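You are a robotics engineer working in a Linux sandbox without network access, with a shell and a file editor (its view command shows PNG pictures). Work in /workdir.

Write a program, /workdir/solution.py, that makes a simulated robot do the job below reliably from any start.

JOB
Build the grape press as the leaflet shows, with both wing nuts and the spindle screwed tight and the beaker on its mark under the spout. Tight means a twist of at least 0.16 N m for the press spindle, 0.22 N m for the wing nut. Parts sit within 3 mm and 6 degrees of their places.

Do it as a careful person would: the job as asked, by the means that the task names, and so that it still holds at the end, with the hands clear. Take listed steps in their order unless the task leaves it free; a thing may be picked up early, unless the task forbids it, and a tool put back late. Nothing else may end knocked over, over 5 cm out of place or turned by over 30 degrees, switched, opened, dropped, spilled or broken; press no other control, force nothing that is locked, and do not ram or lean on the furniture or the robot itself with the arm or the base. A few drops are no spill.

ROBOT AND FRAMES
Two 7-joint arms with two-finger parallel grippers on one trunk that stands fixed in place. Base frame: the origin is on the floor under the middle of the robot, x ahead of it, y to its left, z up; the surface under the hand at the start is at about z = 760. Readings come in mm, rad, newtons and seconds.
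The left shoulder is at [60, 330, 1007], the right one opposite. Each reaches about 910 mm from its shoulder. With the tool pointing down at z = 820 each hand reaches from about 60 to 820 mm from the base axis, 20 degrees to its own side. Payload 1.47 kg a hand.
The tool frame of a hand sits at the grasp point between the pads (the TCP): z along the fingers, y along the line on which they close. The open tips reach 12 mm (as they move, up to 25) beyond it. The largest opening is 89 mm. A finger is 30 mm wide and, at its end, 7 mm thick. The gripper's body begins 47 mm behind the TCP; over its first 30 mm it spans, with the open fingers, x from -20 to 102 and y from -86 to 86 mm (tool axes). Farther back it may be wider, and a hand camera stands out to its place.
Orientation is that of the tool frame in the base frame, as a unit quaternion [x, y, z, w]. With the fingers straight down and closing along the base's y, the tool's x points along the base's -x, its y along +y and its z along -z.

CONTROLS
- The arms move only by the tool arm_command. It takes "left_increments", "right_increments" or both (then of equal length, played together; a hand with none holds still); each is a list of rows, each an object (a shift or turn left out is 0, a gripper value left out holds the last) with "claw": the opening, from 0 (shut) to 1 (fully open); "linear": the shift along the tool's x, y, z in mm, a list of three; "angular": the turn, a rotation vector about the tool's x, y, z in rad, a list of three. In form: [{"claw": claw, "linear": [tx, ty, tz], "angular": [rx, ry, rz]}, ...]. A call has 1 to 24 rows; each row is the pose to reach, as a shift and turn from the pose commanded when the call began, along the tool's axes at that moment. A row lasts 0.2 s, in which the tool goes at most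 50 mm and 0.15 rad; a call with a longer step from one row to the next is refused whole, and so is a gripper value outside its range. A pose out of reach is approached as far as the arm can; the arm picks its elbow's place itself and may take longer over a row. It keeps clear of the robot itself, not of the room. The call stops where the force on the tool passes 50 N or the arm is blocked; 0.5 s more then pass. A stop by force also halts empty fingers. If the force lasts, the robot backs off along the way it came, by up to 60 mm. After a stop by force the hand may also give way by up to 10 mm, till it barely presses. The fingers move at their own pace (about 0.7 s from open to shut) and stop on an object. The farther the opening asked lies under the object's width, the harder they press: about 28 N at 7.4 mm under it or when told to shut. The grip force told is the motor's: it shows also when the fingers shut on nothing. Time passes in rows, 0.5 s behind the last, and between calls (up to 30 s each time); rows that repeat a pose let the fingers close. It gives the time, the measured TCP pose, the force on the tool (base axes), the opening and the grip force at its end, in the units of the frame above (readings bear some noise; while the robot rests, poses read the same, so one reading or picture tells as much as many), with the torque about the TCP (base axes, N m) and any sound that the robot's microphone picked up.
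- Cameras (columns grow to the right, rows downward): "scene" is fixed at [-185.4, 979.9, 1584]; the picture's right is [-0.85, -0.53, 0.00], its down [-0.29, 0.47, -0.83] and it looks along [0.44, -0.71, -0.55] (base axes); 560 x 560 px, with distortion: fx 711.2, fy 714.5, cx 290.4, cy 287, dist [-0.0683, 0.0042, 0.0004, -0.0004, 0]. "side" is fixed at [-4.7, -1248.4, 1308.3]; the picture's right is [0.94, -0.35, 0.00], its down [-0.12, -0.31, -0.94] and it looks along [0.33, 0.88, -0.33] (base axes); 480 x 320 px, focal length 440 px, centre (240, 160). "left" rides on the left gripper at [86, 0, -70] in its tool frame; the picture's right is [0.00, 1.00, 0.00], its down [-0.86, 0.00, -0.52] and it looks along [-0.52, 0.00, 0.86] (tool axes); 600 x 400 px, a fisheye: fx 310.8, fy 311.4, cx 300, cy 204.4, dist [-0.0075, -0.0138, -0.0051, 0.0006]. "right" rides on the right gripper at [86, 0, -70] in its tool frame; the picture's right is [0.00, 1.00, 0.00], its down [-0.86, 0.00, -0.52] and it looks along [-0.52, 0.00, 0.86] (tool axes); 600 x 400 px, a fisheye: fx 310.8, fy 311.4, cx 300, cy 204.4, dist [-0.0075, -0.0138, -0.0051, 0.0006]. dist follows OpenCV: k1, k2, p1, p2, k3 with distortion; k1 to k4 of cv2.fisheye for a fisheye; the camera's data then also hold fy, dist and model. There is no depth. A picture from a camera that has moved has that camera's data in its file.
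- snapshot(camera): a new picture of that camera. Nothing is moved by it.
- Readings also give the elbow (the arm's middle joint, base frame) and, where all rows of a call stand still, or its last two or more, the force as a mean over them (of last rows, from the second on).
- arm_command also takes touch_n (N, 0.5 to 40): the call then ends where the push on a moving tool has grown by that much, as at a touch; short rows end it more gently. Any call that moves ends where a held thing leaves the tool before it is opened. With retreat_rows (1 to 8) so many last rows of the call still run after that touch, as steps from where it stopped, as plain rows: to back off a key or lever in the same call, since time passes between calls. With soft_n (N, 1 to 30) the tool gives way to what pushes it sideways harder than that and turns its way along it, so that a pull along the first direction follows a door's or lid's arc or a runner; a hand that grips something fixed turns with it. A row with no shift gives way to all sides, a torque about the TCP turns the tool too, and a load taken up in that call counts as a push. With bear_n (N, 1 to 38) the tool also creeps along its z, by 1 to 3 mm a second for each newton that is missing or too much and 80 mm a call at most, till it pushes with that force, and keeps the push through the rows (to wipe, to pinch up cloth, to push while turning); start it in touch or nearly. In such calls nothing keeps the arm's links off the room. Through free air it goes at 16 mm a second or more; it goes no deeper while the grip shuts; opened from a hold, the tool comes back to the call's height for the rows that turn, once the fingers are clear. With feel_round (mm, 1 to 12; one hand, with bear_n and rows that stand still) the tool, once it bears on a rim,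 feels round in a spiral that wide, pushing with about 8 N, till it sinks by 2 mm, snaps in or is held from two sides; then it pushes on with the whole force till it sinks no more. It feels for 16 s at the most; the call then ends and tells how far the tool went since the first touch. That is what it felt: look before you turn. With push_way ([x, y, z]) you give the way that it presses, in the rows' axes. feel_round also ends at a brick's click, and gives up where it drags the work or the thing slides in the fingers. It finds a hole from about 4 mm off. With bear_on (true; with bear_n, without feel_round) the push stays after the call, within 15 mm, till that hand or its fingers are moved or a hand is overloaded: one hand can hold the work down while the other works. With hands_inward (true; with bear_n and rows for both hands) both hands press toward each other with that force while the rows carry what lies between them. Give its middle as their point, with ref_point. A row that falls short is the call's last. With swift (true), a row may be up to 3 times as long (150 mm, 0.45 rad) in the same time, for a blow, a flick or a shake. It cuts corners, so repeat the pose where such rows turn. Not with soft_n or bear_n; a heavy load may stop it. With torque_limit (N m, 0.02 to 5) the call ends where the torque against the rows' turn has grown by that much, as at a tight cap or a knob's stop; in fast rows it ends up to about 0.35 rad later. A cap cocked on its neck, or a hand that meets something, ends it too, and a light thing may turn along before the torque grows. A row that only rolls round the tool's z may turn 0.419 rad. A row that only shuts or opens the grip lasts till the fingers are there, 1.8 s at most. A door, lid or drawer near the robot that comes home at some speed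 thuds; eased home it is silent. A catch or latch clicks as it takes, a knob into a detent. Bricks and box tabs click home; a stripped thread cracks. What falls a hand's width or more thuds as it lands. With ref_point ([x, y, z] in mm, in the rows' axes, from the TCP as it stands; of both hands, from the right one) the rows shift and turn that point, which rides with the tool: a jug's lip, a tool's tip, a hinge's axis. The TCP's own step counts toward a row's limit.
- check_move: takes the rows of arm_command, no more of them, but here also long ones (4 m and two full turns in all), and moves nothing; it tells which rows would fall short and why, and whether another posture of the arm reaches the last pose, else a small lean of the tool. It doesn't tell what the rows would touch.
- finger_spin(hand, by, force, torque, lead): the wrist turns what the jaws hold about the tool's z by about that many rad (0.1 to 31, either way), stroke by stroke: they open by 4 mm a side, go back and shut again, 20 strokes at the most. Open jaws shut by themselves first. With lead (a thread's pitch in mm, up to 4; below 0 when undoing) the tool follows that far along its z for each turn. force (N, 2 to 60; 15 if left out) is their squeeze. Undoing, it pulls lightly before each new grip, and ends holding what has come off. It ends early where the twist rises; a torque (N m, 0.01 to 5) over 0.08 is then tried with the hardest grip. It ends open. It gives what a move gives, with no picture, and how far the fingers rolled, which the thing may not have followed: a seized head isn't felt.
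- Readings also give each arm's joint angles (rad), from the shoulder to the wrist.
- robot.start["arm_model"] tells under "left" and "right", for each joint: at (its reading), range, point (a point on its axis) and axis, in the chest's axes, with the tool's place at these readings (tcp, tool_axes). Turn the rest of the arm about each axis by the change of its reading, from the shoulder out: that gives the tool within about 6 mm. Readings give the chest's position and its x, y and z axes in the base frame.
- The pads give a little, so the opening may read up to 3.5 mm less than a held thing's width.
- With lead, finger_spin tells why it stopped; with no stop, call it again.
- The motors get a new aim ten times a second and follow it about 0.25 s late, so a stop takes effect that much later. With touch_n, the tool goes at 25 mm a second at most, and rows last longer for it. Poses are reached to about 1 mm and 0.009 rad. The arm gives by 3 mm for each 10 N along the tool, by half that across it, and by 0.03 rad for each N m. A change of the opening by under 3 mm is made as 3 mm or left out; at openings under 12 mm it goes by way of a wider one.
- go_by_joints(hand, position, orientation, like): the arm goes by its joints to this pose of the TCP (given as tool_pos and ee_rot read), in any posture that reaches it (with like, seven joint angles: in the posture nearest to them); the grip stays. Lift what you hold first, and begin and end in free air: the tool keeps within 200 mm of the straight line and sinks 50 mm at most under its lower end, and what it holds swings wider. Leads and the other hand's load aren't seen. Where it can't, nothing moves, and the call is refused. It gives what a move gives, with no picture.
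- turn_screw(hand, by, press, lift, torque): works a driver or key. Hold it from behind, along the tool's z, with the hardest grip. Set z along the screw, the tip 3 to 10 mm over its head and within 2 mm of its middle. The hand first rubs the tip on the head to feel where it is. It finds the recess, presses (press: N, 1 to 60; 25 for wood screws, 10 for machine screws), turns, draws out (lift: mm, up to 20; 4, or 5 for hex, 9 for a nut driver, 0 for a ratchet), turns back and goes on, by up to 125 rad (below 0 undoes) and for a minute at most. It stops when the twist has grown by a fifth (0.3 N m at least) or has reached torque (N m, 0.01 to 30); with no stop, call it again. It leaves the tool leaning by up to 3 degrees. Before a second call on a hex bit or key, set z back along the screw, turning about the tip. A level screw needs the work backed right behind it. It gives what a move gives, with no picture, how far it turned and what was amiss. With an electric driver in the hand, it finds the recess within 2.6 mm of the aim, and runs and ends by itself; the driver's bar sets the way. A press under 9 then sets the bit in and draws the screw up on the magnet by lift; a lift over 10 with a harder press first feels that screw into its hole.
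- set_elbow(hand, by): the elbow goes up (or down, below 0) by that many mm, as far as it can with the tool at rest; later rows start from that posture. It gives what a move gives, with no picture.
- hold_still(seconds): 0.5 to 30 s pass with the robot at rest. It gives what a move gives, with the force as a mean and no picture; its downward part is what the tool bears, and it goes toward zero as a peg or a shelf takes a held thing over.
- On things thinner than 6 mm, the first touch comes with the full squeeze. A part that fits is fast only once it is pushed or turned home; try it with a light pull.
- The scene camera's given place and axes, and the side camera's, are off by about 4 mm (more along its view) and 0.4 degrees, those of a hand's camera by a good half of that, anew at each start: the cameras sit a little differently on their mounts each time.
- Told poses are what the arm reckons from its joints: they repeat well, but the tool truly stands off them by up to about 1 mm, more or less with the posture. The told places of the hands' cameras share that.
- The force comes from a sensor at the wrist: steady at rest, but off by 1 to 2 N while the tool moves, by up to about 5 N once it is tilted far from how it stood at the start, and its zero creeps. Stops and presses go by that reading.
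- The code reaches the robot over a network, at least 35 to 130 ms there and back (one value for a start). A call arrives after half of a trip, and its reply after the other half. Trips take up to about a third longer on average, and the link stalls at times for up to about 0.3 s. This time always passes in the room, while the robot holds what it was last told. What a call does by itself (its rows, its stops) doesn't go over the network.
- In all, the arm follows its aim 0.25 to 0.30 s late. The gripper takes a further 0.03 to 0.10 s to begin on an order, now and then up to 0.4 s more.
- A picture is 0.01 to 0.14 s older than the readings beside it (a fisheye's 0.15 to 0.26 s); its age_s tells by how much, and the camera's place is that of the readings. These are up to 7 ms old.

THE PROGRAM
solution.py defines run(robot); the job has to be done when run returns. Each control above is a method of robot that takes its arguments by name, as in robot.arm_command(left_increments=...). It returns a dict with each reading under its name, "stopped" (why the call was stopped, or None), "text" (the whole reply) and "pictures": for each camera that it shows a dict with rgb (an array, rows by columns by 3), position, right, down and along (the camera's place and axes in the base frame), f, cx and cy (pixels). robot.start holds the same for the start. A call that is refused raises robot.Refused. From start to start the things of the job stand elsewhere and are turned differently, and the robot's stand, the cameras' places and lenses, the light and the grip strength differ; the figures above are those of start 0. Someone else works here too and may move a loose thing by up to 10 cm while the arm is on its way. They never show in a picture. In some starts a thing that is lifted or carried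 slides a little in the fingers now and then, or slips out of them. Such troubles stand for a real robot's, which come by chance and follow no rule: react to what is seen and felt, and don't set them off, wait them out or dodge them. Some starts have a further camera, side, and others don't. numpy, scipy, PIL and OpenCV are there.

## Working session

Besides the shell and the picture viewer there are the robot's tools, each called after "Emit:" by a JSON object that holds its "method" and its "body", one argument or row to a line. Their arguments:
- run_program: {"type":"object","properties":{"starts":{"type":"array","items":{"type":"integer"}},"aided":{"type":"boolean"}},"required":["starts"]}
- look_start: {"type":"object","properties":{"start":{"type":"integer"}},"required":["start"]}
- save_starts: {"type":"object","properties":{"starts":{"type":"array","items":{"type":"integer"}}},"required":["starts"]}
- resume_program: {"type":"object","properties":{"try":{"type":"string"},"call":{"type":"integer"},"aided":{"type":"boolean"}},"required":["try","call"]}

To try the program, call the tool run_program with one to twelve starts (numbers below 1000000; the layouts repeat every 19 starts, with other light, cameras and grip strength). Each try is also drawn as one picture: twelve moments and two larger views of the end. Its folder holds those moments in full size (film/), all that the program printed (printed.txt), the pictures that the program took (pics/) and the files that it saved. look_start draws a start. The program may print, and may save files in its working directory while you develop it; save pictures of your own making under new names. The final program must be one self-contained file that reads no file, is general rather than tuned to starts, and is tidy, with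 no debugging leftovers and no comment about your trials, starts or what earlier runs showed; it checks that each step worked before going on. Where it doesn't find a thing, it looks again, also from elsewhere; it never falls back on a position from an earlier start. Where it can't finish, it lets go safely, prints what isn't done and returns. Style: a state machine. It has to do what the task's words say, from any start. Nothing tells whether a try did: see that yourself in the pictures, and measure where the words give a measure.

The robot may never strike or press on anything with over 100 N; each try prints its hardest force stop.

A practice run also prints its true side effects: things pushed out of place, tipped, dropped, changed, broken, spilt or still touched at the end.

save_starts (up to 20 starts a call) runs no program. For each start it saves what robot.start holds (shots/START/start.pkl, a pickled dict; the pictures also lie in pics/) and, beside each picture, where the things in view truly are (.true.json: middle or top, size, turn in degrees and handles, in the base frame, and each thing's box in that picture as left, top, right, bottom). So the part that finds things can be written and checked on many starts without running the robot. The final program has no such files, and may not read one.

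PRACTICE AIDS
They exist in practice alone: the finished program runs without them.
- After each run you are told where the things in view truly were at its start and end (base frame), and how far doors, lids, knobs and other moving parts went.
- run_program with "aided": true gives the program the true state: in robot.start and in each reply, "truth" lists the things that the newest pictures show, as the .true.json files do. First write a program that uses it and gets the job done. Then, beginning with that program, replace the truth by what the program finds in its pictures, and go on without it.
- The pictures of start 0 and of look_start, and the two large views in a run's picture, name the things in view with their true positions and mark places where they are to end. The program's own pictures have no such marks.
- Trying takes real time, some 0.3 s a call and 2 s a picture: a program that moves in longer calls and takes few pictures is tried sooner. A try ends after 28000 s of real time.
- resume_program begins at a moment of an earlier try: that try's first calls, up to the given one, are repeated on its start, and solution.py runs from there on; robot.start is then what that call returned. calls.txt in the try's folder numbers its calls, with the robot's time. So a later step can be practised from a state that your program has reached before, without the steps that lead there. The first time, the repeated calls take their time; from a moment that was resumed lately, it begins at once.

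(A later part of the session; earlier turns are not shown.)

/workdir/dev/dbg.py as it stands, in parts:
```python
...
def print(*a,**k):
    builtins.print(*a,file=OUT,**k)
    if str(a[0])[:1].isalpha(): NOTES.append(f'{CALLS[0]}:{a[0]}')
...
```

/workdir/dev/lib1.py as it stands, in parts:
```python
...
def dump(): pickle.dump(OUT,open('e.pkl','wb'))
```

View /workdir/pics/a.png

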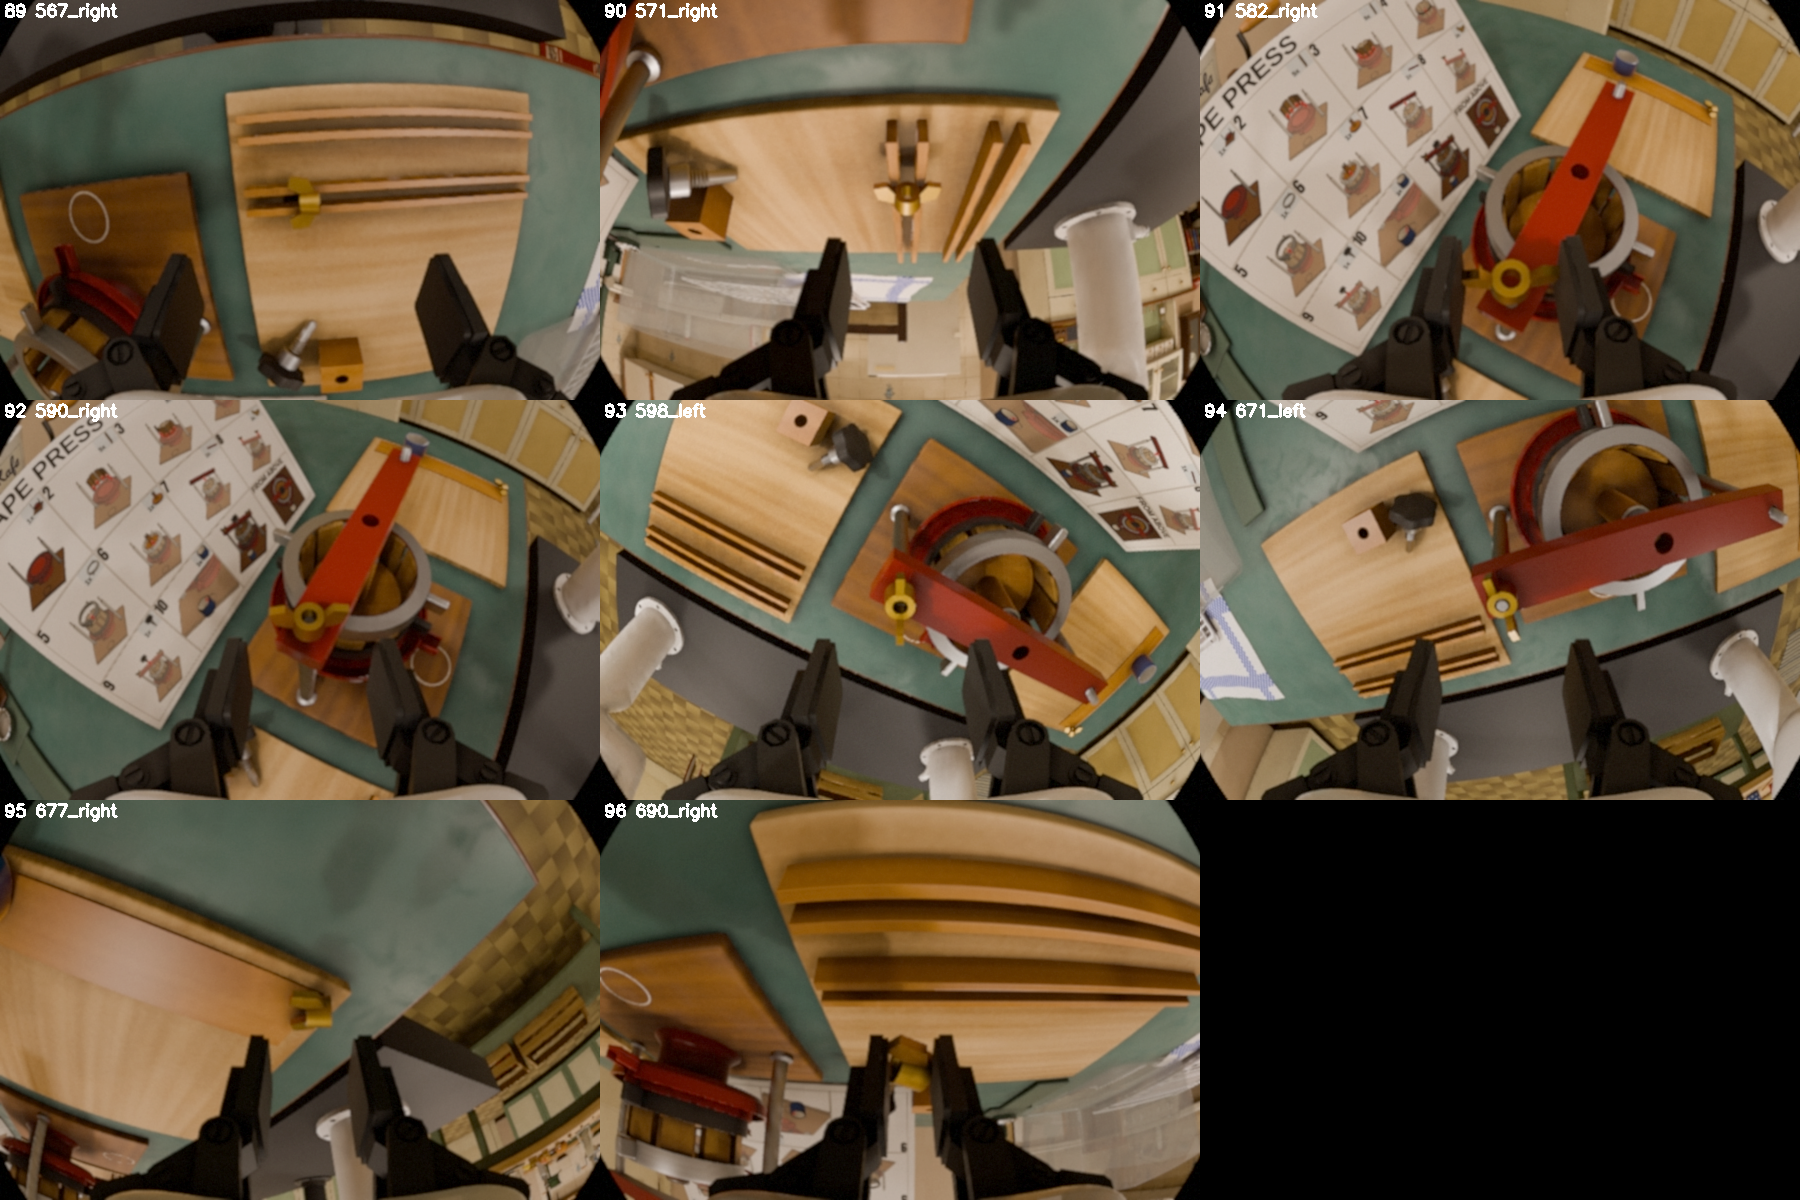

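```bash
cd /workdir; head -50 runs/042_start161/calls.txt | cut -c1-200; sed -n 440,512p runs/042_start161/calls.txt | tr '\n' ';'; diff runs/042_start161/solution.py solution.py && echo same
```

```text
1 2.2 s go_by_joints
2 4.4 s go_by_joints
3 5.5 s arm_command
4 6.8 s go_by_joints
5 7.9 s hold_still
6 8.0 s snapshot
7 11.2 s go_by_joints
8 12.3 s hold_still
9 12.4 s snapshot
10 17.3 s go_by_joints
11 18.4 s hold_still
12 18.5 s snapshot
13 21.7 s go_by_joints
14 22.8 s hold_still
15 22.9 s snapshot
16 27.5 s go_by_joints
17 28.6 s hold_still
18 28.7 s snapshot
19 32.0 s go_by_joints
20 33.1 s hold_still
21 33.2 s snapshot
22 36.2 s go_by_joints
23 37.3 s hold_still
24 37.4 s snapshot
25 40.7 s go_by_joints
26 41.8 s hold_still
27 41.9 s snapshot
28 44.8 s go_by_joints
29 46.6 s go_by_joints
30 48.7 s go_by_joints
31 51.7 s go_by_joints
32 52.8 s hold_still
33 52.9 s snapshot
34 56.2 s go_by_joints
35 57.4 s hold_still
36 57.5 s snapshot
37 60.2 s go_by_joints
38 61.4 s hold_still
39 61.5 s snapshot
40 63.7 s go_by_joints
41 64.8 s hold_still
42 64.9 s snapshot
43 67.3 s go_by_joints
44 69.4 s go_by_joints
45 71.6 s go_by_joints
46 73.9 s go_by_joints
47 75.0 s hold_still
48 75.1 s snapshot
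49 78.4 s go_by_joints
50 79.5 s hold_still
440 757.2 s arm_command;441 759.7 s arm_command;442 760.8 s arm_command;443 762.4 s arm_command;444 768.1 s arm_command;445 769.2 s hold_still;446 769.3 s snapshot;447 770.5 s arm_command;448 772.0 s arm_command;449 772.9 s arm_command;450 777.7 s arm_command;451 779.0 s arm_command;452 780.4 s arm_command;453 781.8 s arm_command;454 782.9 s hold_still;455 783.0 s snapshot;456 785.2 s go_by_joints;457 788.0 s go_by_joints;458 791.1 s go_by_joints;459 793.4 s go_by_joints;460 795.6 s arm_command;461 796.7 s hold_still;462 796.8 s snapshot;463 798.0 s arm_command;464 798.9 s arm_command;465 801.3 s arm_command;466 802.4 s arm_command;467 804.0 s arm_command;468 808.7 s arm_command;469 809.8 s hold_still;470 809.9 s snapshot;471 811.1 s arm_command;472 812.7 s arm_command;473 813.5 s arm_command;474 816.8 s arm_command;475 818.3 s arm_command;476 819.5 s arm_command;477 820.6 s hold_still;478 820.7 s snapshot;479 826.7 s arm_command;480 828.5 s go_by_joints;481 830.4 s go_by_joints;482 831.4 s arm_command;483 832.5 s hold_still;484 832.6 s snapshot;485 833.9 s arm_command;486 834.9 s arm_command;487 837.3 s arm_command;488 838.6 s arm_command;489 839.6 s arm_command;490 841.3 s arm_command;491 842.8 s arm_command;492 845.3 s go_by_joints;493 847.9 s go_by_joints;494 851.1 s arm_command;495 852.3 s hold_still;496 852.4 s snapshot;497 853.4 s arm_command;498 855.1 s arm_command;499 855.9 s arm_command;500 857.7 s arm_command;501 858.9 s arm_command;502 860.4 s arm_command;503 861.8 s arm_command;504 862.9 s arm_command;505 865.1 s go_by_joints;506 866.4 s arm_command;507 867.5 s hold_still;508 867.6 s snapshot;509 870.8 s go_by_joints;510 871.9 s hold_still;511 872.0 s snapshot;512 875.4 s go_by_joints;same
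```

```bash
cd /workdir; cat > solution.py <<'EOF'
import pickle
def run(robot):
    s = {k: v for k, v in robot.start.items() if k != 'pictures'}
    pickle.dump(s, open('state.pkl', 'wb'))
    for k, v in s.items():
        if k not in ('arm_model', 'text', 'truth'):
            print(k, v)
    print(s['text'])
EOF
cat src/d_reach.py; cat mk.sh
```

```text
# ---------------------------------------------------------------- reach and room

def downward(position, heading, pitch=0.0):
    """A tool pose with the camera on the side of a heading; pitch tips the fingers away from that side."""
    return flat(*position, heading) @ turn(EX * math.pi) @ turn(-EY * pitch)


class Chain:
    """The joints of one arm."""

    def __init__(self, model, chest):
        self.at = np.array(model['at'], float)
        self.low, self.high = np.array(model['range'], float).T
        self.points, self.axes = apply(chest, model['point']), unit(np.array(model['axis']) @ chest[:3, :3].T)
        self.tool = chest @ frame(model['tcp'], model['tool_axes'][2], model['tool_axes'][0])
        self.shoulder = self.points[0]
        self.twists = np.zeros((7, 4, 4))
        self.twists[:, :3, :3] = np.cross(np.eye(3), self.axes[:, None])
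        self.twists[:, :3, 3] = np.cross(self.points, self.axes)
        self.squares = self.twists @ self.twists
        side = np.sign(self.shoulder[1])
        self.parking = self.postures(downward(self.shoulder + (140, 310 * side, 130), 1.15 * side))[0]
        parked = np.vstack([self.joints(self.links(self.parking))[[0, 3, 4]], self.pose(self.parking)[:3, 3]])
        mirrored = parked * (1, -1, 1)
        self.other_arm = Room(Solid(np.vstack([end + 120 * np.array(directions(45)) for end in ends]))
                              for ends in zip(mirrored, mirrored[1:]))

    def roll(self, q):
        """How far the last joint has rolled the hand the way that tightens a thread."""
        return q[6] * np.sign(self.axes[6] @ self.tool[:3, 2])

    def links(self, q):
        change = (q - self.at)[:, None, None]
        out = np.eye(4) + np.sin(change) * self.twists + (1 - np.cos(change)) * self.squares
        for i in range(1, 7):
            out[i] = out[i - 1] @ out[i]
        return out

    def joints(self, links):
        return np.einsum('nij,nj->ni', links[:, :3, :3], self.points) + links[:, :3, 3]

    def pose(self, q):
        return self.links(q)[6] @ self.tool

    def jacobian(self, links):
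        axes = np.einsum('nij,nj->ni', links[:, :3, :3], self.axes)
        return np.hstack([cross(axes, (links[6] @ self.tool)[:3, 3] - self.joints(links)) / 300, axes]).T

    def solve(self, T, q, stiff=1.0, rounds=24):
        """The joint angles nearest to q for a tool pose; stiff holds the upper arm's roll back."""
        ease = np.array([1, 1, 1 / stiff, 1, 1, 1, 1])
        for _ in range(rounds):
            links = self.links(q)
            now = links[6] @ self.tool
            error = np.concatenate([(T[:3, 3] - now[:3, 3]) / 300, rotvec(T @ inv(now))])
            if np.abs(error).max() < 1e-3:
                return q
            J = self.jacobian(links)
            change = ease * (J.T @ np.linalg.solve((J * ease) @ J.T + 1e-3 * np.eye(6), error))
            q = q + change * min(1, 0.5 / np.abs(change).max())
        return None

    def strain(self, q):
        """0 for an easy posture, over 1 for one too near a joint's end, a stretched arm or a straight wrist."""
        room = np.minimum(q - self.low, self.high - q).min()
        agility = np.linalg.svd(self.jacobian(self.links(q)), compute_uv=False)[-1]
        return max(0, (0.45 - room) / 0.35, (0.24 - agility) / 0.15)

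    def postures(self, T):
        """The elbow-up postures that reach a tool pose, the easiest first."""
        wrist = T[:3, 3] - 247 * T[:3, 2] - self.shoulder
        if np.linalg.norm(wrist) > 730:
            return []
        found = []
        for roll, bend in ((0, 1.3), (1.2, 0.9), (-1.2, 0.9), (0, -0.7)):
            q = np.array([math.atan2(wrist[1], wrist[0]) * self.axes[0, 2], 0, 0, 1.4, roll, bend, 0])
            q = self.solve(T, q, stiff=40)
            if q is not None:
                q[[0, 2, 4, 6]] = wrap(q[[0, 2, 4, 6]])
                if self.strain(q) < 1 and abs(q[2]) < 0.8 and abs(q[4]) < 2.4:
                    found.append(q)
                    if q[5] > 0.6 and abs(q[4]) < 1.2:
                        break
        return sorted(found, key=lambda q: self.strain(q) + 0.3 * abs(q[4]))

    def follow(self, poses, q):
        """The postures along a row of tool poses, or None if the arm can't follow them at ease."""
        path = []
        for T in poses:
            after = self.solve(T, q, rounds=15)
            if after is None or self.strain(after) > 1:
                return None
            path.append(q := after)
        return path

    def balls(self, q):
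        """Balls (centre, radius) round the forearm and the wrist."""
        _, _, _, elbow, wrist, _, flange = self.joints(links := self.links(q))
        side = links[5, :3, :3] @ self.axes[5]
        runs = ((elbow, wrist, 72, 6), (wrist - 25 * side, wrist + 25 * side, 58, 2),
                (wrist, flange - 90 * links[6, :3, :3] @ self.tool[:3, 2], 55, 3))
        return np.vstack([np.column_stack([np.linspace(a, b, n), np.full(n, r)]) for a, b, r, n in runs])

    def clear(self, q, hand, room, berth):
        """Whether the arm keeps a berth from a room, and together with its hand from the other, parked arm."""
        balls = self.balls(q)
        return (room.clearance(balls, berth) >= berth
                and self.other_arm.clearance(np.vstack([balls, placed(hand, self.pose(q))]), berth) >= berth)


@functools.cache
def hand_balls(gap, fine):
    """The gripper and its camera in the tool's frame, in groups of balls; the fingers come first."""
    tip, fingers, knuckles = finger_tip(gap), [], []
    for s in (-1, 1):
        side = [(0, 0), (7, 0), (13.5, -26), (13.5, -44), (0, -44)]
        finger = Solid([(x, s * (gap / 2 + y), tip + z) for x in (-15, 15) for y, z in side])
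        fingers.append(skin(finger, 3.5 if fine else 14))
        side = [(0, tip - 42), (17, tip - 42), (44, -47), (52, -90), (-10, -90)]
        knuckles.append(Solid([(x, s * (gap / 2 + y), z) for x in (-19, 19) for y, z in side]))
    body = [Solid([(x * w, y, z) for x in (-1, 1) for y in (-53, 53) for w, z in ((18, -50), (35, -110), (35, -160))]),
            block(-58, -32, -25, 25, -122, -82), block(74, 112, -14, 14, -102, -66),
            block(37, 88, -14, 14, -130, -90), drum(46, -260, -160, n=8)]
    if not fine:
        return [np.vstack(fingers + [skin(s, 22, 6) for s in knuckles + body])]
    return fingers + [skin(s, 7, 3) for s in knuckles] + [skin(s, 9, 5) for s in body]


def placed(balls, T):
    return np.column_stack([apply(T, balls[:, :3]), balls[:, 3]])


class Room:
    """Solids to keep clear of."""

    def __init__(self, solids):
        self.solids = list(solids)
        self.low = np.array([s.corners.min(0) for s in self.solids])
        self.high = np.array([s.corners.max(0) for s in self.solids])

    def clearance(self, balls, enough):
        """The least distance of some balls from the solids, exact up to enough."""
        points, reach = balls[:, :3], balls[:, 3:] + enough
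        near = ((self.low < (points + reach).max(0)) & (self.high > (points - reach).min(0))).all(1)
        for k in np.nonzero(near)[0]:
            close = ((points + reach > self.low[k]) & (points - reach < self.high[k])).all(1)
            if close.any():
                enough = min(enough, (self.solids[k].distance(points[close]) - balls[close, 3]).min())
        return enough

    def ground(self, xy, ceiling=np.inf):
        """The height of the uppermost solid, under a ceiling, at each of some places."""
        height = np.full(len(xy), TABLE)
        for solid in self.solids:
            up = solid.planes[solid.planes[:, 2] > 0.1]
            top = (-(xy @ up[:, :2].T + up[:, 3]) / up[:, 2]).min(1)
            over = (solid.distance(np.column_stack([xy, top])) < 0.1) & (top < ceiling)
            height = np.where(over, np.maximum(height, top), height)
        return height

    def hand_clearance(self, T, gap, least):
        """The hand's distance from the solids, up to 6 mm. It stops measuring once that is under least."""
        clearance = 6.0
        for balls in hand_balls(round(gap), True):
            if clearance >= least:
                clearance = self.clearance(placed(balls, T), clearance)
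        return clearance
#!/bin/bash
# ./mk.sh            -> final program;  ./mk.sh d ["extra python"] -> with debug layer
cd /workdir
if [ -n "$1" ]; then cat src/*.py dev/dbg.py > solution.py; echo "$2" >> solution.py; else cat src/*.py > solution.py; fi
python3 -c "import ast;ast.parse(open('solution.py').read())"; python3 -m pyflakes solution.py 2>/dev/null | head; wc -l solution.py
```

Emit:
{"method": "resume_program", "body": {
  "try": "042_start161",
  "call": 638
}}

```text
start 161: the program ran to its end; ended at 1113 s after 0 calls; force stops 0; side effects: none; picture: runs/043_start161/film.png
truly, at the start (base frame, mm): grape press base middle [423.0, -70.0, 862.0], turned -90.0 degrees; oak stave middle [273.0, 326.0, 808.0], turned -90.0 degrees; oak stave middle [273.0, 274.0, 808.0], turned -90.0 degrees; oak stave middle [273.0, 222.0, 808.0], turned -90.0 degrees; oak stave middle [273.0, 170.0, 808.0], turned -90.0 degrees; oak stave middle [273.0, 118.0, 808.0], turned -90.0 degrees; oak stave middle [328.0, 326.0, 808.0], turned -90.0 degrees; oak stave middle [328.0, 274.0, 808.0], turned -90.0 degrees; oak stave middle [328.0, 222.0, 808.0], turned -90.0 degrees; oak stave middle [328.0, 170.0, 808.0], turned -90.0 degrees; oak stave middle [328.0, 118.0, 808.0], turned -90.0 degrees; pressing plunger middle [513.0, 277.0, 808.0], turned 102.0 degrees; press yoke middle [388.0, 222.0, 779.0], turned -90.0 degrees; lower hoop middle [276.0, -329.0, 778.0], turned 70.0 degrees; top ring middle [486.0, -337.0, 779.0], turned -89.0 degrees; juice beaker middle [476.0, -493.0, 790.0], turned -177.0 degrees
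truly, at the end (base frame, mm): grape press base middle [423.0, -70.0, 862.0], turned -90.0 degrees; oak stave middle [398.0, -70.0, 856.0], turned -90.0 degrees; oak stave middle [409.0, -37.0, 856.0], turned -126.0 degrees; oak stave middle [437.0, -17.0, 856.0], turned 18.0 degrees; oak stave middle [471.0, -17.0, 856.0], turned -18.0 degrees; oak stave middle [499.0, -37.0, 856.0], turned -54.0 degrees; oak stave middle [408.0, -103.0, 856.0], turned 126.0 degrees; oak stave middle [436.0, -124.0, 856.0], turned 162.0 degrees; oak stave middle [471.0, -124.0, 856.0], turned 18.0 degrees; oak stave middle [499.0, -103.0, 856.0], turned 54.0 degrees; oak stave middle [509.0, -70.0, 856.0], turned -90.0 degrees; pressing plunger middle [453.0, -71.0, 872.0], turned 101.0 degrees; press yoke middle [454.0, -71.0, 941.0], turned -90.0 degrees; lower hoop middle [454.0, -71.0, 842.0], turned 0.0 degrees; top ring middle [455.0, -71.0, 887.0], turned 180.0 degrees; juice beaker middle [476.0, -493.0, 790.0], turned -177.0 degrees
stopped None
time 1113.0
left_tool_pos [200.9, 639.8, 1136.9]
left_ee_rot [0.839, 0.544, 0.0, 0.001]
left_force [0.6, -0.2, -0.5]
left_moment [0.02, 0.08, -0.01]
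left_finger_gap 52.5
left_finger_force 0.1
left_joint angles [-1.121, -0.435, -0.017, 1.972, -0.007, 1.602, 0.014]
left_elbow [26.1, 262.1, 1294.9]
right_tool_pos [271.5, 142.0, 838.0]
right_ee_rot [-0.003, 0.911, -0.012, 0.412]
right_force [0.2, -0.7, 1.2]
right_moment [0.03, 0.13, 0.06]
right_finger_gap 32.5
right_finger_force 0.0
right_joint angles [1.452, 0.361, -0.021, 2.122, -1.141, 0.955, -0.871]
right_elbow [78.8, -179.0, 1262.9]
right joints allow a turn about the tool's z of [4.014, -2.094]
chest position [0.0, -0.0, 1006.9]
chest axes [[1.0, 0.0, 0.0], [0.0, 1.0, 0.0], [0.0, 0.0, 1.0]]
time: 1113.0
left_tool_pos: [200.9, 639.8, 1136.9]
left_ee_rot: [0.839, 0.544, 0.0, 0.001]
left_force: [0.6, -0.2, -0.5]
left_moment: [0.02, 0.08, -0.01]
left_finger_gap: 52.5
left_finger_force: 0.1
left_joint angles: [-1.121, -0.435, -0.017, 1.972, -0.007, 1.602, 0.014]
left_elbow: [26.1, 262.1, 1294.9]
right_tool_pos: [271.5, 142.0, 838.0]
right_ee_rot: [-0.003, 0.911, -0.012, 0.412]
right_force: [0.2, -0.7, 1.2]
right_moment: [0.03, 0.13, 0.06]
right_finger_gap: 32.5
right_finger_force: 0.0
right_joint angles: [1.452, 0.361, -0.021, 2.122, -1.141, 0.955, -0.871]
right_elbow: [78.8, -179.0, 1262.9]
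right joints allow a turn about the tool's z of: [4.014, -2.094]
chest position: [0.0, -0.0, 1006.9]
chest axes: [[1.0, 0.0, 0.0], [0.0, 1.0, 0.0], [0.0, 0.0, 1.0]]
```

```bash
cd /workdir; ./mk.sh; diff -r src /tmp/src_042 && echo "src same as 042"; ls runs/043_start161; cat dev/rp.py; cat /tmp/trav.py
```

```text
2449 solution.py
src same as 042
calls.txt
film
film.png
printed.txt
solution.py
state.pkl
# offline replay of a final run's pictures
exec(open('/workdir/dev/pl.py').read())
import json
class Pics:
    def __init__(s,run):
        s.dir=glob.glob(f'/workdir/runs/{run}*')[0]; s.start=int(s.dir.split('start')[-1])
        s.fs=[f for f in sorted(glob.glob(s.dir+'/pics/*.png'),key=lambda f:int(os.path.basename(f).split('_')[0])) if not os.path.basename(f).startswith('000')]
        s.cams={'left':Camera(STEADY),'right':Camera(STEADY)}
    def side(s,i): return s.fs[i][:-4].split('_')[-1]
    def __call__(s,i,gap=89):
        p=json.load(open(s.fs[i][:-4]+'.json')); p['rgb']=cv2.imread(s.fs[i])[...,::-1].copy()
        return View(p,s.cams[s.side(i)],frame(p['position'],p['along'],p['right'])@inv(MOUNT),gap)
    def many(s,*i): return [s(k) for k in i]
def rebuild(P):
    st=pickle.load(open(f'/workdir/shots/{P.start%19}/start.pkl','rb')); arms=[FA(st,'right'),FA(st,'left')]
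    sc=Scene([a.chain.shoulder for a in arms]); P.cams['right'].give=UNTRIED
    v=P.many(0,1); sc.search(PRESS,v,np.array([520,-100,TABLE]),250,count=3); sc.search(LEAFLET,v,sc.one(PRESS).T[:3,3]+(240,-50,TABLE),130,count=3)
    P.cams['right'].give=STEADY
    for side,idx in (('left',(2,3,4,5)),('right',(6,7,8,9))):
        assert all(P.side(i)==side for i in idx)
        f=sc.fit_press(P.many(*idx),sc.one(PRESS).T,5,camera=P.cams[side]); sc.move_press(f.T)
    pr=sc.one(PRESS).T
    v=P.many(10,11); sc.search(MAT,v,pr[:3,3]+(-35,-290,BOARD),130,count=3)
    for k in (RING,HOOP,BEAKER): sc.search(k,v,sc.one(MAT).T[:3,3],230)
    v+=P.many(12,13,14,15); sc.search(NUT,v,apply(sc.one(MAT).T,(-40,-130,BOARD)),170,2,count=8)
    v=P.many(16,17); sc.search(RACK,v,pr[:3,3]+(-35,290,BOARD),130,count=3); sc.find_staves(v)
    for k in (YOKE,PLUNGER): sc.search(k,v,sc.one(RACK).T[:3,3],230)
    v+=P.many(18,19); sc.search(SPINDLE,v,apply(sc.one(RACK).T,BLOCK-20*EZ),170,1,count=4)
    return arms,sc
def onrack(sc,T,kind=STAVE):
    R=inv(sc.one(RACK).T)@T; return apply(R,kind.middle).round(1),R[:3,2].round(2),R[:3,0].round(2)
def fakejob(arms,sc,k,thing):
    j=Job.__new__(Job); j.arms,j.scene,j.todo,j.thing=arms,sc,STEPS[k:],thing; j.bumped,j.failed,j.shoves,j.setbacks=False,[],0,0; return j
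def playout(j,most=6):
    """plans and pretends that each move works"""
    out=[]
    for _ in range(most):
        try: r=j.plan()
        except Trouble as e: return out+['NONE']
        if r==j.shove:
            j.shoves+=1; s=j.stroke; way=(s[2][3]-s[2][1])[:3,3]; out.append('drag' if s[3] else 'shove')
            j.thing.move(shifted(j.thing.T,way*(1 if s[3] else 0.75)))
        else:
            out.append(tell(j.carry))
            if j.carry.place.final: return out
            j.thing.move(j.carry.goal)
    return out+['LOOP']
exec(open('/workdir/dev/rp.py').read())
class KA(FA):
    def setup(s,rim): s.q=s.chain.parking.copy(); s.aim=s.T=s.chain.pose(s.q); s.gap=89; s.rim=rim; s.low=99
    def at(s,q): s.q=q; s.aim=s.T=s.chain.pose(q); s.low=min(s.low,s.rim.clearance(np.vstack([placed(load_balls(s.gap),s.T),s.chain.balls(q)]),99))
    def glide(s,*Ts,gap=None,**k):
        if gap: s.gap=gap
        for T in Ts:
            a=s.aim
            for u in (0.34,0.67,1):
                q=s.chain.solve(between(a,T,u),s.q,stiff=40)
                if q is not None: s.at(q)
        return True
    def swing(s,q,T=None):
        for x in np.linspace(s.q,q,25): s.at(x)
        return True
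    def look(s): return 1
for s in map(int,sys.argv[1:]):
    try: arms,sc=rebuild(Pics(sorted(os.path.basename(r) for r in glob.glob('/workdir/runs/03[036]_*') if int(r.split('start')[1])%19==s)[-1])); pr=sc.one(PRESS).T
    except AssertionError: arms,sc,pr=scene(s)
    if not sc.loose(SPINDLE): sc.things+=scene(s)[1].loose(SPINDLE)
    R=sc.one(RACK).T; rim=Room([block(120,540,190,430,760,940).at(R)]); bad=[]
    for a in arms: a.__class__=KA; a.setup(rim)
    P=Pilot(arms,sc); right,left=arms; n=[]
    keep=sc.things; sc.things=[t for t in keep if t.kind in (PRESS,LEAFLET)]
    n.append(len(P.look_at(apply(pr,(0,0,PLATE)),280,ALL_ROUND,left))); n.append(len(P.look_at(apply(pr,(0,0,PLATE)),280,ALL_ROUND,right)))
    P.phase+=0.6; n.append(len(P.look_at(pr[:3,3]+(-35,290,BOARD),330,TWO_SIDES,left))); sc.things=keep
    n.append(len(P.look_at(apply(R,BLOCK-20*EZ),230,(0.35,0.35),left)))
    for k,step in enumerate(STEPS):
        if not sc.loose(step.kind): bad.append('no '+step.kind.name); continue
        th=min(sc.loose(step.kind),key=lambda t:math.dist(t.centre,pr[:3,3]))
        if step.kind in (PLUNGER,YOKE,SPINDLE) or k==9:
            n.append(len(P.look_at(th.centre,200+th.kind.radius,CLOSE_UP)))
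            j=fakejob(arms,sc,k,th); j.plan(); c=j.carry
            for what in ('from look','park','from park','carry','back'):
                try:
                    if what=='park': P.park(c.arm)
                    elif what.startswith('from'): P.travel(c.arm,c.approach[-1],c.q_pick,c.grip.width+10)
                    elif what=='carry': c.arm.glide(c.approach[0],c.lift[0]); P.travel(c.arm,c.lower[-1],c.q_place,None,th,inv(c.grip.T))
                    else: P.travel(c.arm,c.lift[-1],c.q_pick,None,th,inv(c.grip.T)); c.arm.glide(c.lift[0],c.approach[-1])
                except Trouble as e: bad.append((step.kind.name,what,str(e)[:20],c.arm.q,c.q_pick,apart(c.arm.T,c.lift[-1]),apart(c.arm.chain.pose(c.q_pick),c.lift[-1]),apart(c.approach[-1],c.lift[-1])))
        th.move(pr@step.seat); th.seat=step.seat
    print(s,n,'rim %.0f'%min(a.low for a in arms),bad,flush=True)
```

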